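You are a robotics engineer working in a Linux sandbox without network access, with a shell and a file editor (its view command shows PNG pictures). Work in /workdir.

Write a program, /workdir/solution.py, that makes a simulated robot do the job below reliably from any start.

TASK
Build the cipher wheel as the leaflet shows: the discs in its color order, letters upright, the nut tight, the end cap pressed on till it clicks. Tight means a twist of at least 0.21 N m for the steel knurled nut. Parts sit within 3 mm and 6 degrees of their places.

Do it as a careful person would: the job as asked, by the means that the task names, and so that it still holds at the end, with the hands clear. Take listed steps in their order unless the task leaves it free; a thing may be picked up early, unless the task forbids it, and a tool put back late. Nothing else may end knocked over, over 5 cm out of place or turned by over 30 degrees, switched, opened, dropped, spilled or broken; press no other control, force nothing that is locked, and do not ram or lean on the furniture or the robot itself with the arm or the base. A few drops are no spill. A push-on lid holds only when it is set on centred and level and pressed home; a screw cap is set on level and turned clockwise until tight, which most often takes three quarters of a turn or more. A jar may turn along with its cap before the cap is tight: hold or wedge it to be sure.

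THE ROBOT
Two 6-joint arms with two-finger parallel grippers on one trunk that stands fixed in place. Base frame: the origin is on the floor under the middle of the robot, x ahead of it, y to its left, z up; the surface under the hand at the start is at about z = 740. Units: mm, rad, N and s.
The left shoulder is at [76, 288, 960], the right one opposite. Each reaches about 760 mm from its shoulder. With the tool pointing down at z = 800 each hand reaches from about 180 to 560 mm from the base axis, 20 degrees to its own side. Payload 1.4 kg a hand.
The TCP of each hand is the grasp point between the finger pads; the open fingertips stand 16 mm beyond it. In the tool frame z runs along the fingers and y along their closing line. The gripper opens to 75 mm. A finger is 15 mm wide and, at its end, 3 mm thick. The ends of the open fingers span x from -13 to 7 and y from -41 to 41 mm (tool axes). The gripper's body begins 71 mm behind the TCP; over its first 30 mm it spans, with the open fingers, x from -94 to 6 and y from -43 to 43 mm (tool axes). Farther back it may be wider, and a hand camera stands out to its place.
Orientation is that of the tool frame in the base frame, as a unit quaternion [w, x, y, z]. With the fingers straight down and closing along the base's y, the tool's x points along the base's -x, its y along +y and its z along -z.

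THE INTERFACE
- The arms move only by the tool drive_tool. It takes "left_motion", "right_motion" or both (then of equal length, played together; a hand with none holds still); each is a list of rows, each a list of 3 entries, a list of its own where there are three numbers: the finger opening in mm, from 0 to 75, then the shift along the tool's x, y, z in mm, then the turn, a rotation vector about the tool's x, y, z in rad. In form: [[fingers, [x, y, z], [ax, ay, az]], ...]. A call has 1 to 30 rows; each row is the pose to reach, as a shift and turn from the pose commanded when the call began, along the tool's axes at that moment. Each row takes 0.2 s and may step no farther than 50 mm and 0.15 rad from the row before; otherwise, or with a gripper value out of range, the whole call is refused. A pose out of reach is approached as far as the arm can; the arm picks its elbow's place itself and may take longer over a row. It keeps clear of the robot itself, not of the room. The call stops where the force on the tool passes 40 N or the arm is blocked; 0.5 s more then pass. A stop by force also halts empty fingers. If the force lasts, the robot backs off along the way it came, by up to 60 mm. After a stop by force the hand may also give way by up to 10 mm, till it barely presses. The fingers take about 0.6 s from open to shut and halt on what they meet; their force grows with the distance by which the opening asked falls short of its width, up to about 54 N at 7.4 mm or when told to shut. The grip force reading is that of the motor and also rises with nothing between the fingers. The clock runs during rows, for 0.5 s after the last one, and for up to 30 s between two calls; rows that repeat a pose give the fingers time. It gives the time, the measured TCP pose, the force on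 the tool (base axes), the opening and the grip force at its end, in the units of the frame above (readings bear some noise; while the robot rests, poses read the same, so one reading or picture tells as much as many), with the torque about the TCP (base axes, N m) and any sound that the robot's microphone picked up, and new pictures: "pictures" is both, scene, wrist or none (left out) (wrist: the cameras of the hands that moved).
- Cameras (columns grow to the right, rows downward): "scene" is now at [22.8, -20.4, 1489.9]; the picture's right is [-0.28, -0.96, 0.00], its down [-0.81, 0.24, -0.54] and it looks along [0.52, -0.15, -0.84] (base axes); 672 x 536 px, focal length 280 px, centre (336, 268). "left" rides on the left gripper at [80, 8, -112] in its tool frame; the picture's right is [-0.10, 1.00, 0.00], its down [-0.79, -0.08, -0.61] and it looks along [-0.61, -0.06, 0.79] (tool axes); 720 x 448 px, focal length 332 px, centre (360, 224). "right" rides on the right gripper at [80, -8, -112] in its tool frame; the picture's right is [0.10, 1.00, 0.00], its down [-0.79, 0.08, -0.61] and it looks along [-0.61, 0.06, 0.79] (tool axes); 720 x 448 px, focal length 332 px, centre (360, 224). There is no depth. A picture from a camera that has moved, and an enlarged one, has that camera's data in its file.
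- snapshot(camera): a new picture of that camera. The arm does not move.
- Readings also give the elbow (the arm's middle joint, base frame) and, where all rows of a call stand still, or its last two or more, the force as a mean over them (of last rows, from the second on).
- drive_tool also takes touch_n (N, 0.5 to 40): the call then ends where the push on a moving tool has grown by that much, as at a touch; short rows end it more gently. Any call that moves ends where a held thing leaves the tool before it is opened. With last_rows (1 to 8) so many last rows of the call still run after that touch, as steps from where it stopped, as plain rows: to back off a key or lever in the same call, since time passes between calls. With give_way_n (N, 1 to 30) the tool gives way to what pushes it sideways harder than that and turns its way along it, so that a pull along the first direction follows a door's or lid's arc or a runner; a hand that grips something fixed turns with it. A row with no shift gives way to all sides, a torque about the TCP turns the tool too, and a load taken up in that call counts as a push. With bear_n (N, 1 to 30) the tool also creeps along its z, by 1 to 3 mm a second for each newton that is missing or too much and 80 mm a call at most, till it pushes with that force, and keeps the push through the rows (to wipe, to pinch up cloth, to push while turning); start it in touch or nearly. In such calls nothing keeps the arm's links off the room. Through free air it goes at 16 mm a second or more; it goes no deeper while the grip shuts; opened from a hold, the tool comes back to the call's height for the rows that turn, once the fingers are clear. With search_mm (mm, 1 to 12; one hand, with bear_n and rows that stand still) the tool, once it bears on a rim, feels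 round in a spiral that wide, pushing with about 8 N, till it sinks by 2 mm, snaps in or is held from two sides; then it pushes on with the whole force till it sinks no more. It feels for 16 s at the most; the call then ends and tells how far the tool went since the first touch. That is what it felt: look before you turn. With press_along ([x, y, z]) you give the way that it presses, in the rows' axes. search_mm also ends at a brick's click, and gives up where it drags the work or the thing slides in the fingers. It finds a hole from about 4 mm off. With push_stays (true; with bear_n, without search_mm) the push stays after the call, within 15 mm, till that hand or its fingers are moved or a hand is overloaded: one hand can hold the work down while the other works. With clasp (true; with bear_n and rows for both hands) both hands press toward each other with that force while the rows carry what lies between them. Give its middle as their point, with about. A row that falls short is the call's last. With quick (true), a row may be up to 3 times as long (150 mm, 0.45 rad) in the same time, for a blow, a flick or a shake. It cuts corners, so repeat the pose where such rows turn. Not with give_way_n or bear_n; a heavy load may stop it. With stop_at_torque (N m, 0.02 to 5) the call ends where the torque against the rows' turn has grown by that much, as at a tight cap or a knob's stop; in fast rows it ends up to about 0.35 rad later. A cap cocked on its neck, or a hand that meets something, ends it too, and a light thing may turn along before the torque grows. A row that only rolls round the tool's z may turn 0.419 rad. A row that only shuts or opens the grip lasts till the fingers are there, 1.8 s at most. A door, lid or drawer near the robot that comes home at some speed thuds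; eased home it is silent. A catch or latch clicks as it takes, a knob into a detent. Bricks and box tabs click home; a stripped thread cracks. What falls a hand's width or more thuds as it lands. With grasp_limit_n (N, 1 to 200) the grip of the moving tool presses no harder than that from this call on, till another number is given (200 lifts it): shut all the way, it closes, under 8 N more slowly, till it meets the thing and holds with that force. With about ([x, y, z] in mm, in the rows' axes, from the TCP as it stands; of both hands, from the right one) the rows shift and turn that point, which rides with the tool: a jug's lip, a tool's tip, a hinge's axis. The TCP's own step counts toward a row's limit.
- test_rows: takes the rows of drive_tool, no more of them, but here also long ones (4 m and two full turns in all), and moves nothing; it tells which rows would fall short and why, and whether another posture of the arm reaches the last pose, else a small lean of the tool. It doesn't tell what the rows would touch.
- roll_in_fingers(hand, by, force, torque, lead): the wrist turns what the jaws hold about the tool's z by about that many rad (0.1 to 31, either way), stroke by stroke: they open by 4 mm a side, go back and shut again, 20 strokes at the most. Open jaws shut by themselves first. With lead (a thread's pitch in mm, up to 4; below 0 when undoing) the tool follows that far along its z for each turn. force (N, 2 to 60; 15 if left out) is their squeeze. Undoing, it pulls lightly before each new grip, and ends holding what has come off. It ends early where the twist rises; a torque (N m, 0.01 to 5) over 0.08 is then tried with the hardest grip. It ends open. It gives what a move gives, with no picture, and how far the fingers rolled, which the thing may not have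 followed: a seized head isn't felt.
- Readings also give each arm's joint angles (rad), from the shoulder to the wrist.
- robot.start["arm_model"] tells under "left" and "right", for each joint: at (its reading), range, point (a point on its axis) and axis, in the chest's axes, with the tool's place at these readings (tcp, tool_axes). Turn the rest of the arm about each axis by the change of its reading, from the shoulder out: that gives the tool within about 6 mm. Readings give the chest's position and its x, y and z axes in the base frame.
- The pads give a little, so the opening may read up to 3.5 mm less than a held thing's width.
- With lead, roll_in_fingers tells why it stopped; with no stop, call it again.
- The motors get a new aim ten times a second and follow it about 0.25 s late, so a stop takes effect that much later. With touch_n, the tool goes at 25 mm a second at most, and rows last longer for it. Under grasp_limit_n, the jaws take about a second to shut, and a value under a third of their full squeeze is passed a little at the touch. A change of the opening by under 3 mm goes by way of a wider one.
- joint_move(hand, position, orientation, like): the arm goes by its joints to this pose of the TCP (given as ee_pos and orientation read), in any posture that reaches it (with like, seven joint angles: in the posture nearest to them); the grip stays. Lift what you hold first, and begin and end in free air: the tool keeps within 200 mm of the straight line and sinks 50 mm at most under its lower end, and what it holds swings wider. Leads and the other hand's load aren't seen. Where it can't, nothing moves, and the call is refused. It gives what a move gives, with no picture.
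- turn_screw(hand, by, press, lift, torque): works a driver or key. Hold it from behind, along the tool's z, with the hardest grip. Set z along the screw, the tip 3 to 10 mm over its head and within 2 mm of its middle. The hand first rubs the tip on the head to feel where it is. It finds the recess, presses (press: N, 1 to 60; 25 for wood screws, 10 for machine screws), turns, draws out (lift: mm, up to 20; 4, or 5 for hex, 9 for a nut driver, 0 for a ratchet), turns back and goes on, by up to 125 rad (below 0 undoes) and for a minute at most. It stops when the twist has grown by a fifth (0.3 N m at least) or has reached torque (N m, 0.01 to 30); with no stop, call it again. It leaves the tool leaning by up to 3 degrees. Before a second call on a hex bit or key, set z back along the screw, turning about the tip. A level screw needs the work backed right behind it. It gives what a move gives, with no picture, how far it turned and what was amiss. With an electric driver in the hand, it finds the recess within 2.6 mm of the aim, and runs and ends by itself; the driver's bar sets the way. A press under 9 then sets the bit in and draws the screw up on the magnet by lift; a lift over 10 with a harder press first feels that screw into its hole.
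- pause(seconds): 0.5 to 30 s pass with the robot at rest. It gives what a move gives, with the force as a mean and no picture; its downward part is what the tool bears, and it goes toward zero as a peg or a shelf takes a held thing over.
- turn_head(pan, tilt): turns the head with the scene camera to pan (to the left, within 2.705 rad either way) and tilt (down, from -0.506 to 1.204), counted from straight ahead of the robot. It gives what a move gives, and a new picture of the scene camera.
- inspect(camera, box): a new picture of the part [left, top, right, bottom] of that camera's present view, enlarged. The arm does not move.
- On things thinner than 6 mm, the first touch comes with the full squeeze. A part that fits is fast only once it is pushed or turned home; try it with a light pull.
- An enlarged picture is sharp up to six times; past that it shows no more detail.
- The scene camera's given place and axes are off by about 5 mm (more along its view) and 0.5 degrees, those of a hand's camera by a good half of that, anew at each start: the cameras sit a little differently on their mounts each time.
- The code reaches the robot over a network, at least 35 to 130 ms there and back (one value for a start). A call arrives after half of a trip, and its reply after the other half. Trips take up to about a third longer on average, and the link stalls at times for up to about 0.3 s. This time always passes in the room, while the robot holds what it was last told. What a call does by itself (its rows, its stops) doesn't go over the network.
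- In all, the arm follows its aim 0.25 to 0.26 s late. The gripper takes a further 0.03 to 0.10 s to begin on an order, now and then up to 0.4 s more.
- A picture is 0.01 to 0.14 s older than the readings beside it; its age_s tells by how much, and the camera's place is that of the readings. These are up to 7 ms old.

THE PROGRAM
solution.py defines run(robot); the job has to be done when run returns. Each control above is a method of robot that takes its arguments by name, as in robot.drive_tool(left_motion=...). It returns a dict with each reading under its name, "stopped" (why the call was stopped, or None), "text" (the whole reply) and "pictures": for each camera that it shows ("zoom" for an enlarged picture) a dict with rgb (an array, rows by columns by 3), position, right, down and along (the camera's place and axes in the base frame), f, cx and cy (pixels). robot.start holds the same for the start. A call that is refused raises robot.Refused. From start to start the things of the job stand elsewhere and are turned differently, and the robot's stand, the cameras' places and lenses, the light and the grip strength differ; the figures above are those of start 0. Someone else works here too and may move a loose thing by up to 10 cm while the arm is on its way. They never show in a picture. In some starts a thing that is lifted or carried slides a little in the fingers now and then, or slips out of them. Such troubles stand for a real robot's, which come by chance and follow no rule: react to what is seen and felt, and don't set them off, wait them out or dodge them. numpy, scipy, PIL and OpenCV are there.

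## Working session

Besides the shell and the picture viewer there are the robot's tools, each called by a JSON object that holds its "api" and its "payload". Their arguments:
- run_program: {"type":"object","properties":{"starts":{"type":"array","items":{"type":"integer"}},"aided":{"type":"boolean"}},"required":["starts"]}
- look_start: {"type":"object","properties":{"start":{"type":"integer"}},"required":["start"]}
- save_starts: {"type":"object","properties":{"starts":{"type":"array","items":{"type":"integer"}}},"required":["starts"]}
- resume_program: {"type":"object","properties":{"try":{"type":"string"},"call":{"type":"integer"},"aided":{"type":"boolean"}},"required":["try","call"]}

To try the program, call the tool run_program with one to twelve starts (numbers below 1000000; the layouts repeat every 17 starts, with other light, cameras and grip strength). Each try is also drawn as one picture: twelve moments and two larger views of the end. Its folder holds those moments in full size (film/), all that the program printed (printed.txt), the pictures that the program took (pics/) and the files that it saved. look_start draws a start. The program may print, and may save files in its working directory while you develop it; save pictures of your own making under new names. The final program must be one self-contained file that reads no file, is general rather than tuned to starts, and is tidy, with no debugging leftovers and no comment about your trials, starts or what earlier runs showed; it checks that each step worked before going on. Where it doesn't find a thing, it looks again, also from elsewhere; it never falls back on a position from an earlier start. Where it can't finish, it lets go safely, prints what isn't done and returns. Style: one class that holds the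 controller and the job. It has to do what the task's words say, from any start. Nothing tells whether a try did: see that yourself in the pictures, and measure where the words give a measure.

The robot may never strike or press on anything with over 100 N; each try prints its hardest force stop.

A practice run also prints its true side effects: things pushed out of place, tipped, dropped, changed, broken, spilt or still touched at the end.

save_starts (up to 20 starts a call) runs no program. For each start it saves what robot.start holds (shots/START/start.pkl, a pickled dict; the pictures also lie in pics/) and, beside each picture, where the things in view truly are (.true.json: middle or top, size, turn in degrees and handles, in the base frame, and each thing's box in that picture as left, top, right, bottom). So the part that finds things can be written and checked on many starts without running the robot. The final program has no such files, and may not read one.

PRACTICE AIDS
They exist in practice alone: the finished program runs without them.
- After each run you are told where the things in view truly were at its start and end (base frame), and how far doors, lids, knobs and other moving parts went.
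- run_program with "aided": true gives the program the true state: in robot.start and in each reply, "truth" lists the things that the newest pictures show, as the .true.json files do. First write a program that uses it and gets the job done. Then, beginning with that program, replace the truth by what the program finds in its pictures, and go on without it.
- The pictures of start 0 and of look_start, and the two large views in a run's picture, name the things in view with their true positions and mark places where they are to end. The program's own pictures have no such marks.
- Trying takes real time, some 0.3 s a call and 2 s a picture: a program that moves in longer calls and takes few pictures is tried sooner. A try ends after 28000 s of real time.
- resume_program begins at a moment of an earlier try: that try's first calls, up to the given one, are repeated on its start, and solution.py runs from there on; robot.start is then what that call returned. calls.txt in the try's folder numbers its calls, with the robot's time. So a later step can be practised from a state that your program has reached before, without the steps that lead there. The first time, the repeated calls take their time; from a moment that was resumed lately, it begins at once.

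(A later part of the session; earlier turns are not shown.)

View /workdir/view/a.png

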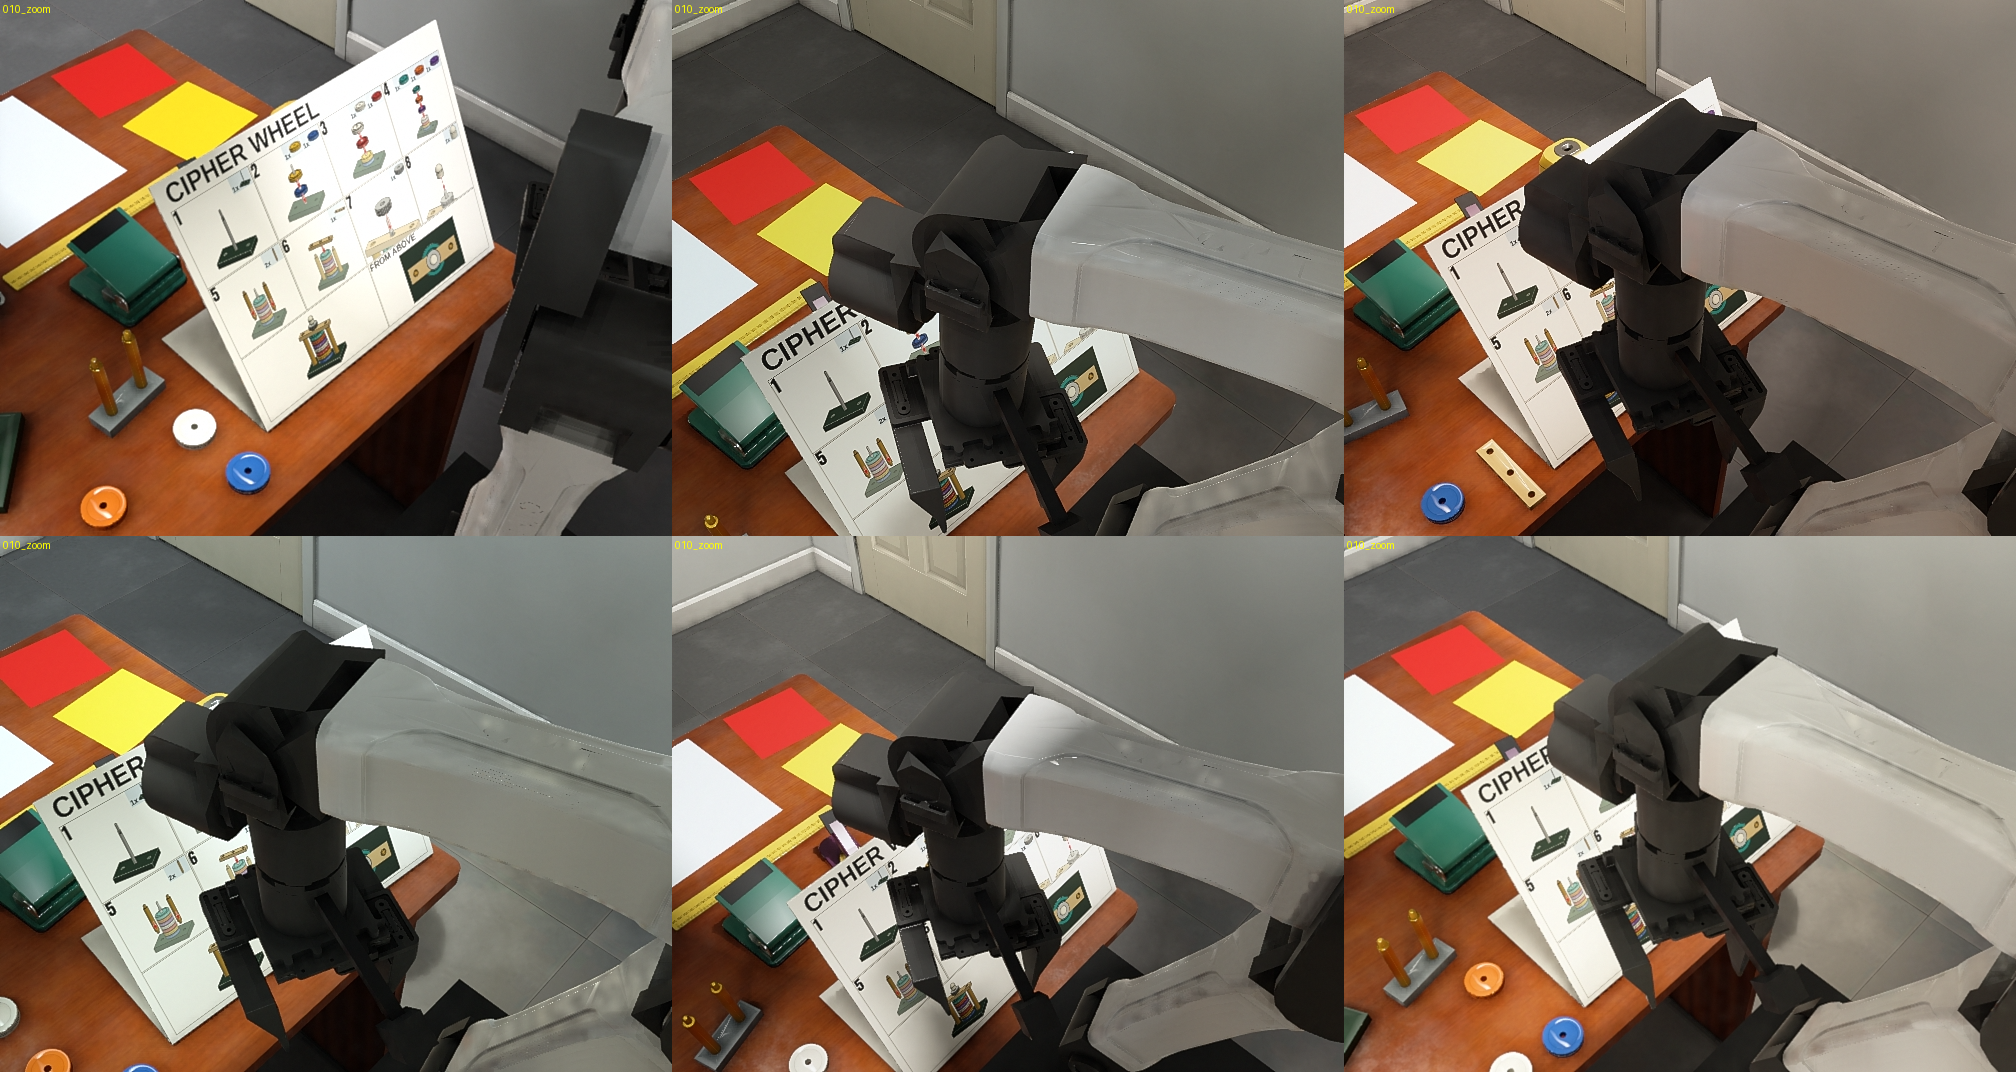

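```bash
cd /workdir; ls; ls dev tools runs view; cat dev/base.py; cat dev/vis0.py
```

```text
dev
pics
runs
shots
solution.py
start0
tools
view
dev:
base.py
e1.py
e2.py
e3.py
e4.py
e4lib.py
e5.py
e6.py
e7.py
e8.py
vis0.py

runs:
002_start1
003_start3
004_start3
005_start5
006_start5
007_start5
008_start5
009_start5
010_start5
011_start5
012_start5
013_start17
013_start18
013_start19
013_start20
013_start21
013_start23

tools:
kin0.py
layouts.py
lg.sh
mont.py
t1.py
t2.py
t3.py

view:
a.png
b.png
layouts.txt
scenes0.png
scenes1.png
scenes2.png
import numpy as np, pickle, math
from scipy.spatial.transform import Rotation as Rot
np.set_printoptions(precision=2,suppress=True,linewidth=160)
def ori(yaw,tilt=0.):
    c,s,C,S=math.cos(yaw),math.sin(yaw),math.cos(tilt),math.sin(tilt)
    return np.array([[-C*c,-s,S*c],[-C*s,c,S*s],[-S,0,-C]])
def qm(q): return Rot.from_quat([q[1],q[2],q[3],q[0]]).as_matrix()
def mq(R):
    q=Rot.from_matrix(R).as_quat(); return [float(q[3]),float(q[0]),float(q[1]),float(q[2])]
D=math.radians
def log(*a):
    with open('log.txt','a') as f: print(*a,file=f)
class X:
    def __init__(s,robot):
        s.r=robot; s.last=robot.start; s.log=[]; s.n=0
        s.cmd={h:s.pose(h) for h in('left','right')}
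        s.g={'left':75,'right':75}
        s.truth={}
        s.take(robot.start,'start')
    def take(s,r,tag):
        if 'left_ee_pos' in r: s.last=r
        for t in r.get('truth',[]) or []: s.truth[t['name']]=t
        s.log.append((s.n,tag,r,{h:s.cmd[h] for h in s.cmd}))
        pickle.dump(s.log[-1],open('log.pkl','ab'))
        s.n+=1
        return r
    def pose(s,h): return np.array(s.last[h+'_ee_pos'],float),qm(s.last[h+'_orientation'])
    def rep(s,h,tag=''):
        p,R=s.pose(h);c,Rc=s.cmd[h];r=s.last
        log(s.n-1,tag,h,'t',r['t'],'p',p,'err',p-c,'rot',np.degrees(Rot.from_matrix(R@Rc.T).as_rotvec()),'F',r[h+'_force'],'M',r[h+'_moment'],'gap',r[h+'_finger_gap'],r[h+'_finger_force'],'stop',r['stopped'])
        ex=[l for l in r['text'].split('\n') if not l.startswith(('t:','left_','right_','chest','head pan'))]
        ex=[e for e in ex if 'joints allow' not in e and not e.startswith('stops so far')]
        if ex: log('    >>',ex)
    def go(s,h,p=None,R=None,g=None,step=40,hold=0,pictures='none',**kw):
        c,Rc=s.cmd[h]
        p=c if p is None else np.array(p,float); R=Rc if R is None else R
        if g is not None: s.g[h]=g
        d=Rc.T@(p-c); w=Rot.from_matrix(Rc.T@R).as_rotvec()
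        n=max(1,math.ceil(max(np.linalg.norm(d)/step,np.linalg.norm(w)/.14)))
        rows=[[s.g[h],(d*min(1,k/n)).tolist(),(w*min(1,k/n)).tolist()] for k in range(1,n+1+hold)]
        r=s.r.drive_tool(**{h+'_motion':rows},pictures=pictures,**kw)
        s.cmd[h]=(p,R); s.take(r,'go')
        s.rep(h,'go')
        if r['stopped'] or 'out of reach' in r['text']: s.cmd[h]=s.pose(h)
        return r
    def call(s,name,h=None,**kw):
        r=getattr(s.r,name)(**kw); s.take(r,name)
        if h: s.rep(h,name)
        return r
    def snap(s,cam):
        return s.call('snapshot',camera=cam)['pictures'][cam]
    def zoom(s,cam,pic,P,z=4):
        v=np.array(P)-pic['position']; d=v@pic['along']
        u,w=pic['cx']+pic['f']*(v@pic['right'])/d,pic['cy']+pic['f']*(v@pic['down'])/d
        H,W=pic['rgb'].shape[:2]; a,b=W/z/2,H/z/2
        u=min(max(u,a),W-a);w=min(max(w,b),H-b)
        return s.call('inspect',camera=cam,box=[int(u-a),int(w-b),int(u+a),int(w+b)])['pictures']['zoom']
    def at(s,name): return np.array(s.truth[name]['centre'],float)
def joints(h,p,R):
    sg=1 if h=='right' else -1
    w=np.array(p,float)-166.3*R[:,2]-44*R[:,0]-[60,-300*sg,960]
    a=math.atan2(w[1],w[0]); er=np.array([math.cos(a),math.sin(a),0]); et=np.array([-er[1],er[0],0])
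    z=R[:,2]; ph=math.atan2(-z[2],z@er); side=math.asin(z@et)
    r=w@er-20-74*math.cos(ph); u=w[2]+74*math.sin(ph); L=math.hypot(r,u); fo=math.hypot(245,60)
    if L>515: return None,L
    sh=math.atan2(r,u)-math.acos((264**2+L*L-fo*fo)/(2*264*L))
    el=math.pi-math.acos((264**2+fo*fo-L*L)/(2*264*fo))+math.atan2(60,245)
    up=er*math.sin(ph)+np.array([0,0,math.cos(ph)])
    roll=math.atan2(np.cross(-up,R[:,0])@z,-up@R[:,0])
    return np.array([a*sg,sh,el,ph-(sh+el-math.pi/2),side,roll]),L
import numpy as np, cv2, pickle, math
from scipy.spatial.transform import Rotation as Rot
np.set_printoptions(precision=2,suppress=True,linewidth=170)
def load(d):
    out=[]
    with open(d+'/log.pkl','rb') as f:
        while True:
            try: out.append(pickle.load(f))
            except EOFError: return out
def qm(q): return Rot.from_quat([q[1],q[2],q[3],q[0]]).as_matrix()
def rv(v): return Rot.from_rotvec(v).as_matrix()
def cam(pic):
    R=np.array([pic['right'],pic['down'],pic['along']],float).T
    u,_,vt=np.linalg.svd(R)
    lab=cv2.cvtColor(pic['rgb'].astype(np.float32)/255,cv2.COLOR_RGB2Lab)
    return dict(R=u@vt,p=np.array(pic['position'],float),f=pic['f'],c=np.array([pic['cx'],pic['cy']])-.5,lab=cv2.GaussianBlur(lab,(0,0),.7),rgb=pic['rgb'])
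def proj(c,P):
    v=(np.asarray(P,float)-c['p'])@c['R']
    return c['c']+c['f']*v[...,:2]/v[...,2:]
def ray(c,uv):
    uv=np.asarray(uv,float); d=np.concatenate([(uv-c['c'])/c['f'],np.ones(uv.shape[:-1]+(1,))],-1)@c['R'].T
    return d/np.linalg.norm(d,axis=-1,keepdims=True)
def onz(c,uv,z):
    d=ray(c,uv); return c['p']+d*((z-c['p'][2])/d[...,2:])
def circle(cen,r,n=40):
    a=np.arange(n)*2*np.pi/n
    return np.array(cen)+r*np.c_[np.cos(a),np.sin(a),0*a],np.c_[-np.sin(a),np.cos(a),0*a]
def seg(a,b,n):
    a,b=np.array(a,float),np.array(b,float);t=(np.arange(n)+.5)/n
    return a+t[:,None]*(b-a),np.tile((b-a)/np.linalg.norm(b-a),(n,1))
def cat(L): return np.vstack([l[0] for l in L]),np.vstack([l[1] for l in L])
def rz(a): return rv([0,0,a])
def profile(c,uv,n,L):
    s=np.arange(-L-1,L+1.01,.5)
    m=(uv[:,None]+n[:,None]*s[None,:,None]).astype(np.float32)
    v=cv2.remap(c['lab'],m[...,0],m[...,1],cv2.INTER_LINEAR,borderMode=cv2.BORDER_REPLICATE)
    g=np.linalg.norm(v[:,4:]-v[:,:-4],axis=2)
    H,W=c['lab'].shape[:2]
    g[(uv[:,0]<2)|(uv[:,1]<2)|(uv[:,0]>W-3)|(uv[:,1]>H-3)]=0
    return s[2:-2],g
def fit(model,x0,prior,sigmas,occl=None):
    """model(x)-> list of (cam, points, tangents)"""
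    x=np.array(x0,float);x0=x.copy();prior=np.array(prior,float)
    def uvs(x): return np.vstack([proj(c,P) for c,P,T in model(x)])
    for sg in sigmas:
        S=[];Wt=[];N=[]
        for c,P,T in model(x):
            uv=proj(c,P);t=proj(c,P+.1*T)-uv;t/=np.linalg.norm(t,axis=1,keepdims=True)+1e-9;n=np.c_[t[:,1],-t[:,0]]
            s,g=profile(c,uv,n,math.ceil(2.5*sg)+1)
            k=np.argmax(g*np.exp(-s**2/2/sg**2/2),1).clip(1,len(s)-2);i=np.arange(len(k))
            for _ in range(3):
                k=np.where(g[i,k+1]>g[i,k],k+1,np.where(g[i,k-1]>g[i,k],k-1,k)).clip(1,len(s)-2)
            a,b,d=g[i,k-1],g[i,k],g[i,k+1]
            off=s[k]+.5*np.clip(.5*(a-d)/np.minimum(a-2*b+d,-1e-6),-1,1)
            w=b**2/(b**2+6**2)
            if occl: w=w*occl(c,uv)
            S.append(off);Wt.append(w);N.append(n)
        S=np.concatenate(S);Wt=np.concatenate(Wt);N=np.vstack(N)
        u0=uvs(x);J=np.array([((uvs(x+np.eye(len(x))[j]*prior[j]*1e-3)-u0)*N).sum(1)/1e-3 for j in range(len(x))]).T
        dx=np.zeros(len(x))
        for it in range(6):
            r=S-J@dx;w=Wt/(1+(r/(sg*(1 if it<2 else .5)))**2)**2/(.5*sg)**2
            A=J.T@(J*w[:,None])+np.eye(len(x))
            dx=np.linalg.solve(A,J.T@(w*S)-(x-x0)/prior)
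        x=x+dx*prior
    r=S-J@dx
    return x,dict(score=float((Wt*(abs(r)<1)).mean()),sd=np.sqrt(np.diag(np.linalg.inv(A)))*prior,rms=float(np.sqrt((w*r*r).sum()/w.sum())))
def draw(c,P,scale=2,img=None,col=(255,0,255)):
    if img is None: img=cv2.resize(c['rgb'],None,fx=scale,fy=scale,interpolation=cv2.INTER_CUBIC)
    for u in (proj(c,P)+.5)*scale-.5:
        if abs(u).max()<1e4: cv2.circle(img,(int(u[0]*16),int(u[1]*16)),12,col,-1,cv2.LINE_AA,4)
    return img
def save(f,img): cv2.imwrite(f,img[...,::-1])
def foot_model(c,x,y,yaw,h=14,a=60,b=40,hs=40,hr=4):
    R=rz(yaw);o=np.array([x,y,740.]);L=[]
    cs=np.array([[a,b],[-a,b],[-a,-b],[a,-b]],float)
    e=(c['p']-o)@R
    for i in range(4):
        p,q=cs[i],cs[(i+1)%4];nrm=np.array([q[1]-p[1],p[0]-q[0]])
        L.append(seg([*p,h],[*q,h],24))
        L.append(seg([*p,0],[*q,0],24) if nrm@(e[:2]-p)>0 else seg([*p,h],[*q,h],24))
    L+= [circle([hs,0,h],hr,16),circle([-hs,0,h],hr,16)]
    P,T=cat(L);return o+P@R.T,T@R.T
```

```bash
cd /workdir; cat view/layouts.txt | head -80; cat shots/0/*.true.json 2>/dev/null | head -5; ls shots/0 shots/0/pics
```

```text
== 0 [323.9, 80.4, 963.0] [300.5, -256.7, 988.7] [-0.288, 0.998] [0.1, 0.1, 960.0]
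    blue cipher disc [342.0, -312.0, 746.0] [48.0, 48.0, 12.0] 98.0 0 [740.0, 752.0] 
    brass post [508.0, -255.0, 799.0] [14.0, 14.0, 106.0] 97.0 0 [745.0, 852.0] 
    brass post [513.0, -303.0, 799.0] [14.0, 14.0, 106.0] 97.0 0 [745.0, 852.0] 
    brass thumb nut [405.0, 248.0, 747.0] [25.0, 25.0, 14.0] 90.0 0 [740.0, 754.0] 
    brass thumb nut [425.0, 194.0, 747.0] [25.0, 25.0, 14.0] 90.0 0 [740.0, 754.0] 
    green iron foot [563.0, -113.0, 810.0] [120.0, 80.0, 141.0] -43.0 0 [740.0, 881.0] 
    letter block [480.0, 240.0, 756.0] [20.0, 24.0, 31.0] -87.0 0 [740.0, 771.0] 
    maple bridge [341.0, -152.0, 745.0] [104.0, 24.0, 10.0] -104.0 0 [740.0, 750.0] 
    orange cipher disc [421.0, -176.0, 746.0] [48.0, 48.0, 12.0] -170.0 0 [740.0, 752.0] 
    purple cipher disc [533.0, 25.0, 746.0] [48.0, 48.0, 12.0] -126.0 0 [740.0, 752.0] 
    red cipher disc [423.0, -38.0, 746.0] [48.0, 48.0, 12.0] -57.0 0 [740.0, 752.0] 
    steel knurled nut [349.0, 27.0, 747.0] [30.0, 30.0, 14.0] 113.0 0 [740.0, 754.0] 
    teal cipher disc [483.0, 120.0, 746.0] [48.0, 48.0, 12.0] -17.0 0 [740.0, 752.0] 
    white cipher disc [427.0, -309.0, 746.0] [48.0, 48.0, 12.0] -28.0 0 [740.0, 752.0] 
    white end cap [378.0, 93.0, 750.0] [16.0, 16.0, 20.0] 123.0 0 [740.0, 760.0] 
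    yellow cipher disc [562.0, 109.0, 746.0] [48.0, 48.0, 12.0] 169.0 0 [740.0, 752.0] 
== 1 [274.2, 284.6, 1020.5] [273.3, -7.9, 987.3] [0.243, 1.058] [0.0, 0.1, 960.0]
    blue cipher disc [258.0, -101.0, 746.0] [48.0, 48.0, 12.0] 61.0 0 [740.0, 752.0] 
    brass post [413.0, -80.0, 799.0] [14.0, 14.0, 106.0] 83.0 0 [745.0, 852.0] 
    brass post [419.0, -33.0, 799.0] [14.0, 14.0, 106.0] 83.0 0 [745.0, 852.0] 
    brass thumb nut [305.0, 448.0, 747.0] [25.0, 25.0, 14.0] 90.0 0 [740.0, 754.0] 
    brass thumb nut [325.0, 394.0, 747.0] [25.0, 25.0, 14.0] 90.0 0 [740.0, 754.0] 
    green iron foot [358.0, 106.0, 810.0] [120.0, 80.0, 141.0] -91.0 0 [740.0, 881.0] 
    maple bridge [233.0, 199.0, 745.0] [104.0, 24.0, 10.0] -72.0 0 [740.0, 750.0] 
    orange cipher disc [257.0, -6.0, 746.0] [48.0, 48.0, 12.0] -60.0 0 [740.0, 752.0] 
    post holder [416.0, -56.0, 748.0] [90.0, 34.0, 16.0] -97.0 0 [740.0, 756.0] 
    purple cipher disc [444.0, 182.0, 746.0] [48.0, 48.0, 12.0] 80.0 0 [740.0, 752.0] 
    red cipher disc [231.0, 96.0, 746.0] [48.0, 48.0, 12.0] -101.0 0 [740.0, 752.0] 
    steel knurled nut [257.0, 300.0, 747.0] [30.0, 30.0, 14.0] -38.0 0 [740.0, 754.0] 
    teal cipher disc [348.0, 242.0, 746.0] [48.0, 48.0, 12.0] 52.0 0 [740.0, 752.0] 
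    white cipher disc [342.0, -38.0, 746.0] [48.0, 48.0, 12.0] -135.0 0 [740.0, 752.0] 
    white end cap [242.0, 408.0, 750.0] [16.0, 16.0, 20.0] 129.0 0 [740.0, 760.0] 
    yellow cipher disc [456.0, 332.0, 746.0] [48.0, 48.0, 12.0] -151.0 0 [740.0, 752.0] 
== 2 [289.8, 165.1, 1000.8] [317.3, -103.9, 963.1] [0.098, 0.986] [-0.0, 0.1, 960.0]
    blue cipher disc [430.0, -152.0, 746.0] [48.0, 48.0, 12.0] -30.0 0 [740.0, 752.0] 
    brass post [585.0, -180.0, 799.0] [14.0, 14.0, 106.0] 75.0 0 [745.0, 852.0] 
    brass post [598.0, -134.0, 799.0] [14.0, 14.0, 106.0] 75.0 0 [745.0, 852.0] 
    brass thumb nut [455.0, 348.0, 747.0] [25.0, 25.0, 14.0] 90.0 0 [740.0, 754.0] 
    brass thumb nut [475.0, 294.0, 747.0] [25.0, 25.0, 14.0] 90.0 0 [740.0, 754.0] 
    green iron foot [548.0, -35.0, 810.0] [120.0, 80.0, 141.0] -20.0 0 [740.0, 881.0] 
    maple bridge [404.0, -230.0, 745.0] [104.0, 24.0, 10.0] 178.0 0 [740.0, 750.0] 
    orange cipher disc [367.0, 84.0, 746.0] [48.0, 48.0, 12.0] -177.0 0 [740.0, 752.0] 
    post holder [591.0, -157.0, 748.0] [90.0, 34.0, 16.0] -105.0 0 [740.0, 756.0] 
    purple cipher disc [589.0, 77.0, 746.0] [48.0, 48.0, 12.0] 101.0 0 [740.0, 752.0] 
    red cipher disc [395.0, 252.0, 746.0] [48.0, 48.0, 12.0] 173.0 0 [740.0, 752.0] 
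    steel knurled nut [445.0, 71.0, 747.0] [30.0, 30.0, 14.0] 156.0 0 [740.0, 754.0] 
    teal cipher disc [411.0, 174.0, 746.0] [48.0, 48.0, 12.0] 54.0 0 [740.0, 752.0] 
    white cipher disc [377.0, -59.0, 746.0] [48.0, 48.0, 12.0] 4.0 0 [740.0, 752.0] 
    white end cap [503.0, 193.0, 750.0] [16.0, 16.0, 20.0] -49.0 0 [740.0, 760.0] 
    yellow cipher disc [562.0, 246.0, 746.0] [48.0, 48.0, 12.0] -174.0 0 [740.0, 752.0] 
== 3 [362.9, 244.8, 963.1] [277.9, -435.9, 985.3] [0.162, 1.009] [0.0, 0.0, 960.1]
    blue cipher disc [355.0, -158.0, 746.0] [48.0, 48.0, 12.0] 25.0 0 [740.0, 752.0] 
    brass post [438.0, 19.0, 799.0] [14.0, 14.0, 106.0] 93.0 0 [745.0, 852.0] 
    brass post [440.0, -29.0, 799.0] [14.0, 14.0, 106.0] 93.0 0 [745.0, 852.0] 
    brass thumb nut [405.0, 398.0, 747.0] [25.0, 25.0, 14.0] 90.0 0 [740.0, 754.0] 
    brass thumb nut [425.0, 344.0, 747.0] [25.0, 25.0, 14.0] 90.0 0 [740.0, 754.0] 
    cipher leaflet [447.0, -432.0, 873.0] [420.0, 193.0, 265.0] -95.0 0 [740.0, 1005.0] 
    green iron foot [553.0, 46.0, 810.0] [120.0, 80.0, 141.0] -24.0 0 [740.0, 881.0] 
    maple bridge [346.0, -14.0, 745.0] [104.0, 24.0, 10.0] -100.0 0 [740.0, 750.0] 
    orange cipher disc [440.0, -102.0, 746.0] [48.0, 48.0, 12.0] -28.0 0 [740.0, 752.0] 
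    purple cipher disc [366.0, 170.0, 746.0] [48.0, 48.0, 12.0] 69.0 0 [740.0, 752.0] 
    red cipher disc [424.0, 93.0, 746.0] [48.0, 48.0, 12.0] -98.0 0 [740.0, 752.0] 
    steel knurled nut [567.0, 298.0, 747.0] [30.0, 30.0, 14.0] 120.0 0 [740.0, 754.0] 
    teal cipher disc [500.0, 181.0, 746.0] [48.0, 48.0, 12.0] -15.0 0 [740.0, 752.0] 
    white cipher disc [537.0, -99.0, 746.0] [48.0, 48.0, 12.0] -161.0 0 [740.0, 752.0] 
    white end cap [397.0, 287.0, 750.0] [16.0, 16.0, 20.0] 85.0 0 [740.0, 760.0] 
    yellow cipher disc [325.0, 248.0, 746.0] [48.0, 48.0, 12.0] 93.0 0 [740.0, 752.0] 
== 4 [312.9, 240.8, 997.0] [272.1, -25.7, 963.1] [0.326, 1.147] [0.1, -0.1, 960.2]
    blue cipher disc [238.0, -113.0, 746.0] [48.0, 48.0, 12.0] 87.0 0 [740.0, 752.0] 
    brass post [449.0, -31.0, 799.0] [14.0, 14.0, 106.0] 108.0 0 [745.0, 852.0] 
    brass post [463.0, -77.0, 799.0] [14.0, 14.0, 106.0] 108.0 0 [745.0, 852.0] 
    brass thumb nut [325.0, 394.0, 747.0] [25.0, 25.0, 14.0] 90.0 0 [740.0, 754.0] 
    green iron foot [403.0, 101.0, 810.0] [120.0, 80.0, 141.0] 179.0 0 [740.0, 881.0] 
    letter block [380.0, 440.0, 756.0] [20.0, 24.0, 31.0] -87.0 0 [740.0, 771.0] 
    maple bridge [302.0, 91.0, 745.0] [104.0, 24.0, 10.0] -87.0 0 [740.0, 750.0] 
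    orange cipher disc [299.0, -14.0, 746.0] [48.0, 48.0, 12.0] -21.0 0 [740.0, 752.0] 
    post holder [456.0, -54.0, 748.0] [90.0, 34.0, 16.0] -72.0 0 [740.0, 756.0] 
    purple cipher disc [277.0, 279.0, 746.0] [48.0, 48.0, 12.0] 2.0 0 [740.0, 752.0] 
    red cipher disc [461.0, 372.0, 746.0] [48.0, 48.0, 12.0] 97.0 0 [740.0, 752.0] 
shots/0:
pics
start.pkl

shots/0/pics:
000_left.json
000_left.png
000_left.true.json
000_right.json
000_right.png
000_right.true.json
000_scene.json
000_scene.png
000_scene.true.json
```

View /workdir/start0/pics/000_scene.png

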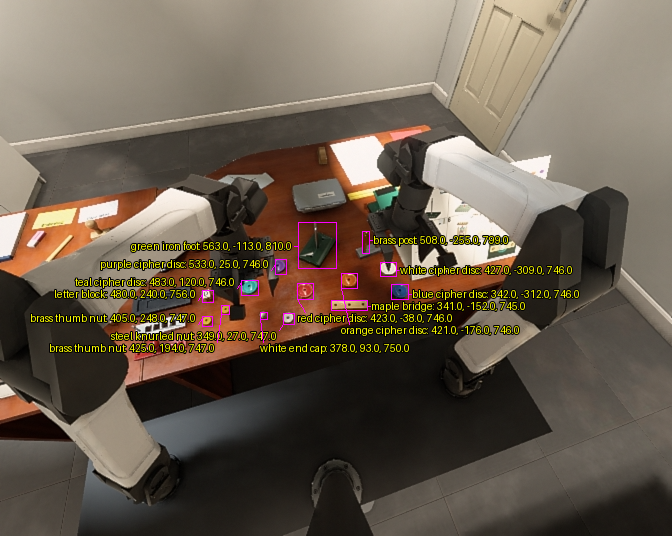

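```bash
cd /workdir; ls runs/013_start18 runs/013_start18/pics; cat dev/e8.py; cat runs/013_start18/log.txt | cut -c1-250; cat tools/mont.py
```

```text
runs/013_start18:
calls.txt
film
film.png
log.pkl
log.txt
pics
printed.txt
solution.py

runs/013_start18/pics:
000_left.json
000_left.png
000_right.json
000_right.png
000_scene.json
000_scene.png
006_scene.json
006_scene.png
007_zoom.json
007_zoom.png
008_zoom.json
008_zoom.png
009_scene.json
009_scene.png
010_zoom.json
010_zoom.png
def run(robot):
    x=X(robot)
    for h,sg in (('left',1),('right',-1)):
        c=x.cmd[h][0]
        x.go(h,[200,sg*min(abs(c[1]),400),1010],ori(0))
        x.go(h,[130,sg*490,1010],ori(sg*D(60)))
    pic=x.call('turn_head',pan=0,tilt=1.08)['pictures']['scene']
    for y in (260,-170): x.zoom('scene',pic,[420,y,750],3.2)
    pic=x.call('turn_head',pan=-.8,tilt=.95)['pictures']['scene']
    x.zoom('scene',pic,[420,-530,850],2.4)
1 go left t 1.3 p [ 200.4  242.1 1007.6] err [ 0.4 -0.3 -2.4] rot [ 0.23  0.34 -0.23] F [0.1, -0.2, 1.2] M [0.03, 0.0, -0.04] gap 75.1 0.1 stop None
2 go left t 3.6 p [ 129.8  490.1 1007.3] err [-0.2  0.1 -2.7] rot [ 0.16 -0.04 -0.1 ] F [0.5, 0.5, -0.4] M [0.0, -0.01, -0.02] gap 75.1 0.0 stop None
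3 go right t 4.8 p [ 200.   -33.6 1008.4] err [ 0.   0.2 -1.6] rot [0.23 0.11 0.34] F [0.2, 0.5, -0.5] M [0.02, 0.0, 0.01] gap 75.0 0.1 stop None
4 go right t 6.6 p [ 170.5 -233.4 1009.2] err [ 40.5 256.6  -0.8] rot [ 0.03 -0.42 33.18] F [0.8, 0.2, -0.1] M [0.03, 0.0, 0.0] gap 75.0 0.1 stop None
    >> ['right hand out of reach, approached as far as the arm can: row 6 (row 6: joint 4 at its end (1 is at the shoulder); short by 27.0 mm and 0.07 rad)']
import sys,numpy as np
from PIL import Image,ImageDraw
# usage: mont.py out cols scale files...
out,cols,scale=sys.argv[1],int(sys.argv[2]),float(sys.argv[3])
ims=[Image.open(f).convert('RGB') for f in sys.argv[4:]]
w=int(max(i.width for i in ims)*scale);h=int(max(i.height for i in ims)*scale)
rows=(len(ims)+cols-1)//cols
M=Image.new('RGB',(w*cols,h*rows))
for k,(i,f) in enumerate(zip(ims,sys.argv[4:])):
    i=i.resize((int(i.width*scale),int(i.height*scale)),Image.LANCZOS)
    ImageDraw.Draw(i).text((3,3),f.split('/')[-1][:-4],fill=(255,255,0))
    M.paste(i,((k%cols)*w,(k//cols)*h))
M.save(out)
```

```bash
cd /workdir; python tools/mont.py view/a.png 2 1 runs/013_start17/pics/006_scene.png runs/013_start17/pics/007_zoom.png runs/013_start17/pics/008_zoom.png runs/013_start17/pics/010_zoom.png; python -c "
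from PIL import Image; print(Image.open('runs/013_start17/pics/007_zoom.png').size)"; cat runs/013_start17/pics/007_zoom.json
```

```text
(672, 536)
{"position": [20.2, 0.1, 1484.3], "right": [0.001, -1.0, 0.0], "down": [-0.8818, -0.0009, -0.4717], "along": [0.4717, 0.0005, -0.8818], "f": 1040.1, "cx": 661.4, "cy": 277.6, "age_s": 0.026}
```

View /workdir/view/a.png

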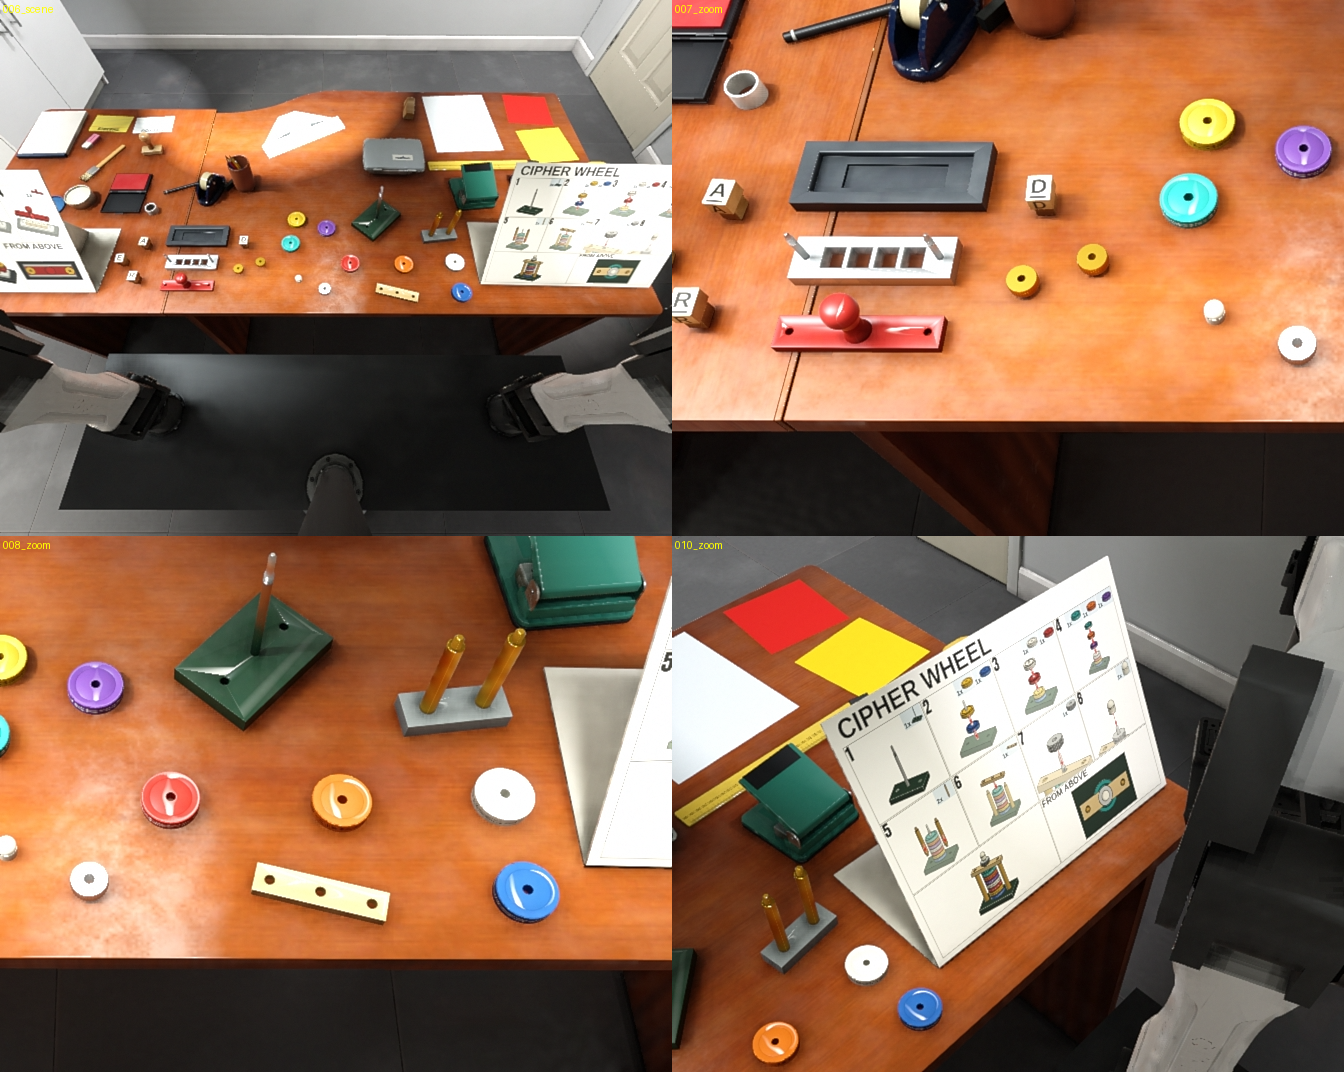

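```bash
cd /workdir; for r in 008 009 010 011 012; do echo $r: $(ls runs/${r}_start5/pics | grep png | tr '\n' ' '); done; cat dev/e4lib.py; cat dev/e5.py; cat dev/e6.py
```

```text
008: 000_left.png 000_right.png 000_scene.png 003_scene.png 005_right.png 007_right.png 011_right.png 013_right.png 015_right.png 018_right.png 019_right.png 020_right.png 027_left.png 029_left.png 033_left.png 035_left.png 037_left.png 040_left.png 041_left.png 042_left.png 046_left.png 049_left.png 052_left.png 055_left.png 057_left.png 059_left.png 060_left.png 062_left.png 065_left.png 068_left.png 072_left.png 074_left.png 075_left.png 076_left.png 078_left.png 081_left.png 084_left.png 088_left.png 090_left.png 092_left.png 094_left.png 095_left.png 097_left.png 103_right.png 105_right.png 109_right.png 111_right.png 113_right.png 115_right.png 117_right.png 118_right.png 124_left.png 127_left.png 130_left.png 132_left.png 134_left.png 137_left.png 138_left.png 139_left.png 144_scene.png
009: 000_left.png 000_right.png 000_scene.png 003_scene.png 005_scene.png 006_zoom.png 008_scene.png 009_zoom.png 011_scene.png 012_zoom.png 014_scene.png 015_right.png 017_right.png 020_right.png 023_right.png 026_right.png 027_right.png 033_left.png 036_left.png 038_left.png 042_left.png 044_left.png 046_left.png 050_left.png 052_left.png 054_left.png 058_left.png 060_left.png 062_left.png 066_left.png 068_left.png 070_left.png 074_left.png 076_left.png 078_left.png 082_left.png 084_left.png 086_left.png 090_left.png 092_left.png 094_left.png 100_right.png 102_right.png 105_right.png 108_right.png 111_right.png 112_right.png 118_left.png 120_left.png 123_left.png 126_left.png 128_left.png 130_left.png 136_scene.png
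010: 139_scene.png 141_right.png 143_right.png 148_right.png 151_right.png 153_right.png 155_right.png 156_right.png 157_zoom.png 158_right.png 160_right.png 161_right.png 163_right.png 165_right.png 170_right.png 173_right.png 175_right.png 177_right.png 178_right.png 179_zoom.png 180_right.png 182_right.png 183_right.png 186_scene.png 187_zoom.png
011: 189_zoom.png 191_left.png 195_left.png 198_left.png 200_left.png 204_left.png 206_left.png 208_left.png 209_left.png 210_left.png 215_left.png 218_left.png 221_left.png 223_left.png 226_left.png 228_left.png 231_left.png 234_left.png 237_left.png
012: 238_left.png 242_left.png 245_left.png 247_left.png 248_left.png 249_left.png 250_left.png 251_left.png 252_left.png 257_left.png 260_left.png 263_left.png 265_left.png 267_left.png 268_left.png 269_zoom.png 270_left.png 271_left.png 273_left.png 274_left.png 275_left.png 276_left.png 277_left.png 280_scene.png 281_zoom.png
ERR={'right':(np.array([3,3,-5.]),Rot.from_rotvec(np.radians([2.1,-.9,-2.])).as_matrix()),'left':(np.array([4,3.5,-5.]),Rot.from_rotvec(np.radians([.5,2.2,2.5])).as_matrix())}
SG={'right':1,'left':-1}
def rad(h,P): return math.atan2(P[1]+300*SG[h],P[0]-60)
def tgo(x,h,p,R=None,**kw):
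    return x.go(h,np.array(p,float)-ERR[h][0],None if R is None else ERR[h][1].T@R,**kw)
def rel(x,h,d,**kw): return x.go(h,x.cmd[h][0]+np.array(d,float),**kw)
def T(x,name,near=None):
    c=[t for t in x.log[-1][2]['truth'] if t['name']==name]
    if near is not None: c.sort(key=lambda t:np.linalg.norm(np.array(t['centre'])-near))
    if not c: log('   not seen',name); return None
    log('   TRUTH',name,c[0]['centre'],c[0]['yaw'],c[0]['tilt'],c[0]['foot_top_z']); return c[0]
def pick(x,h,P,z,yaw,tilt,g,up=930):
    R=ori(yaw,tilt); d=np.array([P[0],P[1],z])-R[:,2]*9
    tgo(x,h,[d[0],d[1],up],R,g=g); tgo(x,h,d+[0,0,20],pictures='wrist'); tgo(x,h,d,step=10)
    x.go(h,g=0,hold=3,pictures='wrist')
    tgo(x,h,[d[0],d[1],up])
    return R
def align(x,h,name,goal,n=3,tol=.9):
    for i in range(n):
        x.snap(h); t=T(x,name,x.pose(h)[0]); d=np.array(goal,float)-t['centre']
        if np.linalg.norm(d[:2])<tol and abs(d[2])<2: break
        rel(x,h,d)
    return t
def park(x,h):
    rel(x,h,[0,0,max(0,935-x.cmd[h][0][2])]); x.go(h,[230,-300*SG[h],980],ori(0))
def run(robot):
    x=X(robot)
    L,R='left','right'
    F=np.array([388,23.4,0]); a=D(-125); u=np.array([math.cos(a),math.sin(a),0])
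    for P,H,yaw in (([447,-115],F-40*u,D(5)),([430,-160],F+40*u,D(25))):
        log('===== post')
        h=R; tilt=D(10); P=np.array(P,float)
        Rm=pick(x,h,P,836,D(20),tilt,30,up=900)
        Rm=ori(yaw,tilt)
        tgo(x,h,[P[0],P[1],945],Rm)
        tgo(x,h,np.array([H[0],H[1],940])-Rm[:,2]*9,Rm)
        align(x,h,'brass post',[H[0],H[1],900],n=1)
        rel(x,h,[0,0,-82],step=10,touch_n=6)
        t=align(x,h,'brass post',[H[0],H[1],813],n=3,tol=.8)
        pic=x.snap(h); x.zoom(h,pic,[H[0],H[1],765],3)
        rel(x,h,[0,0,-20],step=3,touch_n=5,pictures='wrist'); t=T(x,'brass post',H+[0,0,800])
        if t['centre'][2]>802:
            x.go(h,hold=3,bear_n=8,search_mm=5,press_along=(Rm.T@[0,0,-1]).tolist(),pictures='wrist'); x.cmd[h]=x.pose(h); t=T(x,'brass post',H+[0,0,800])
        x.go(h,g=24,hold=3,pictures='wrist'); T(x,'brass post',H+[0,0,800])
        rel(x,h,[0,0,930-x.cmd[h][0][2]],step=15,pictures='wrist'); T(x,'brass post',H+[0,0,800])
    park(x,h); pic=x.snap('scene'); x.zoom('scene',pic,F+[0,0,800],6)
def touchpick(x,h,name,yaw,tilt,g,lift=1.5):
    P=x.at(name); R=ori(yaw,tilt); d=np.array([P[0],P[1],756])-R[:,2]*9*[1,1,0]
    tgo(x,h,[d[0],d[1],900],R,g=g); tgo(x,h,d+[0,0,25],pictures='wrist'); 
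    rel(x,h,[0,0,-40],step=5,touch_n=4); x.cmd[h]=(np.r_[x.cmd[h][0][:2],x.pose(h)[0][2]],x.cmd[h][1])
    rel(x,h,[0,0,lift+1])
    x.go(h,g=0,hold=3,pictures='wrist')
    tgo(x,h,[d[0],d[1],910]); return R
def down(x,h,dz,**kw):
    r=rel(x,h,[0,0,-dz],**kw); return r
def run(robot):
    x=X(robot)
    L,R='left','right'
    F=np.array([388,23.4,0]); a=D(-125)
    log('===== bridge')
    h=L; tilt=D(10)
    touchpick(x,h,"maple bridge",D(-78),tilt,45)
    Rm=ori(D(-125),tilt)
    tgo(x,h,np.array([F[0],F[1],905])-Rm[:,2]*9,Rm)
    t=align(x,h,'maple bridge',[F[0],F[1],893],n=2)
    x.go(h,R=Rot.from_rotvec([0,0,D((55-t['yaw']+90)%180-90)]).as_matrix()@x.cmd[h][1])
    t=align(x,h,'maple bridge',[F[0],F[1],893],n=2)
    down(x,h,30,step=5,touch_n=6,pictures='wrist'); T(x,'maple bridge')
    down(x,h,22,step=3,touch_n=6,pictures='wrist'); T(x,'maple bridge')
    x.go(h,g=40,hold=3,pictures='wrist'); T(x,'maple bridge')
    rel(x,h,[0,0,60])
    log('===== nut')
    tgo(x,h,[300,200,920],ori(0))
    touchpick(x,h,'steel knurled nut',D(0),0,50,lift=3)
    Rm=ori(rad(h,F),0)
    tgo(x,h,np.array([F[0],F[1],905]),Rm)
    t=align(x,h,'steel knurled nut',[F[0],F[1],893],n=3)
    down(x,h,40,step=4,touch_n=5,pictures='wrist'); T(x,'steel knurled nut')
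    for i in range(3):
        r=x.call('roll_in_fingers',h,hand=h,by=6.3,force=15,torque=.25,lead=1.25)
        x.snap(h); T(x,'steel knurled nut'); T(x,'green iron foot'); T(x,'maple bridge')
```

```bash
cd /workdir; A=runs/009_start5/pics; B=runs/010_start5/pics; python tools/mont.py view/a.png 2 1 $A/017_right.png $A/020_right.png $A/023_right.png $A/126_left.png $B/143_right.png $B/156_right.png
```

```text
(no output)
```

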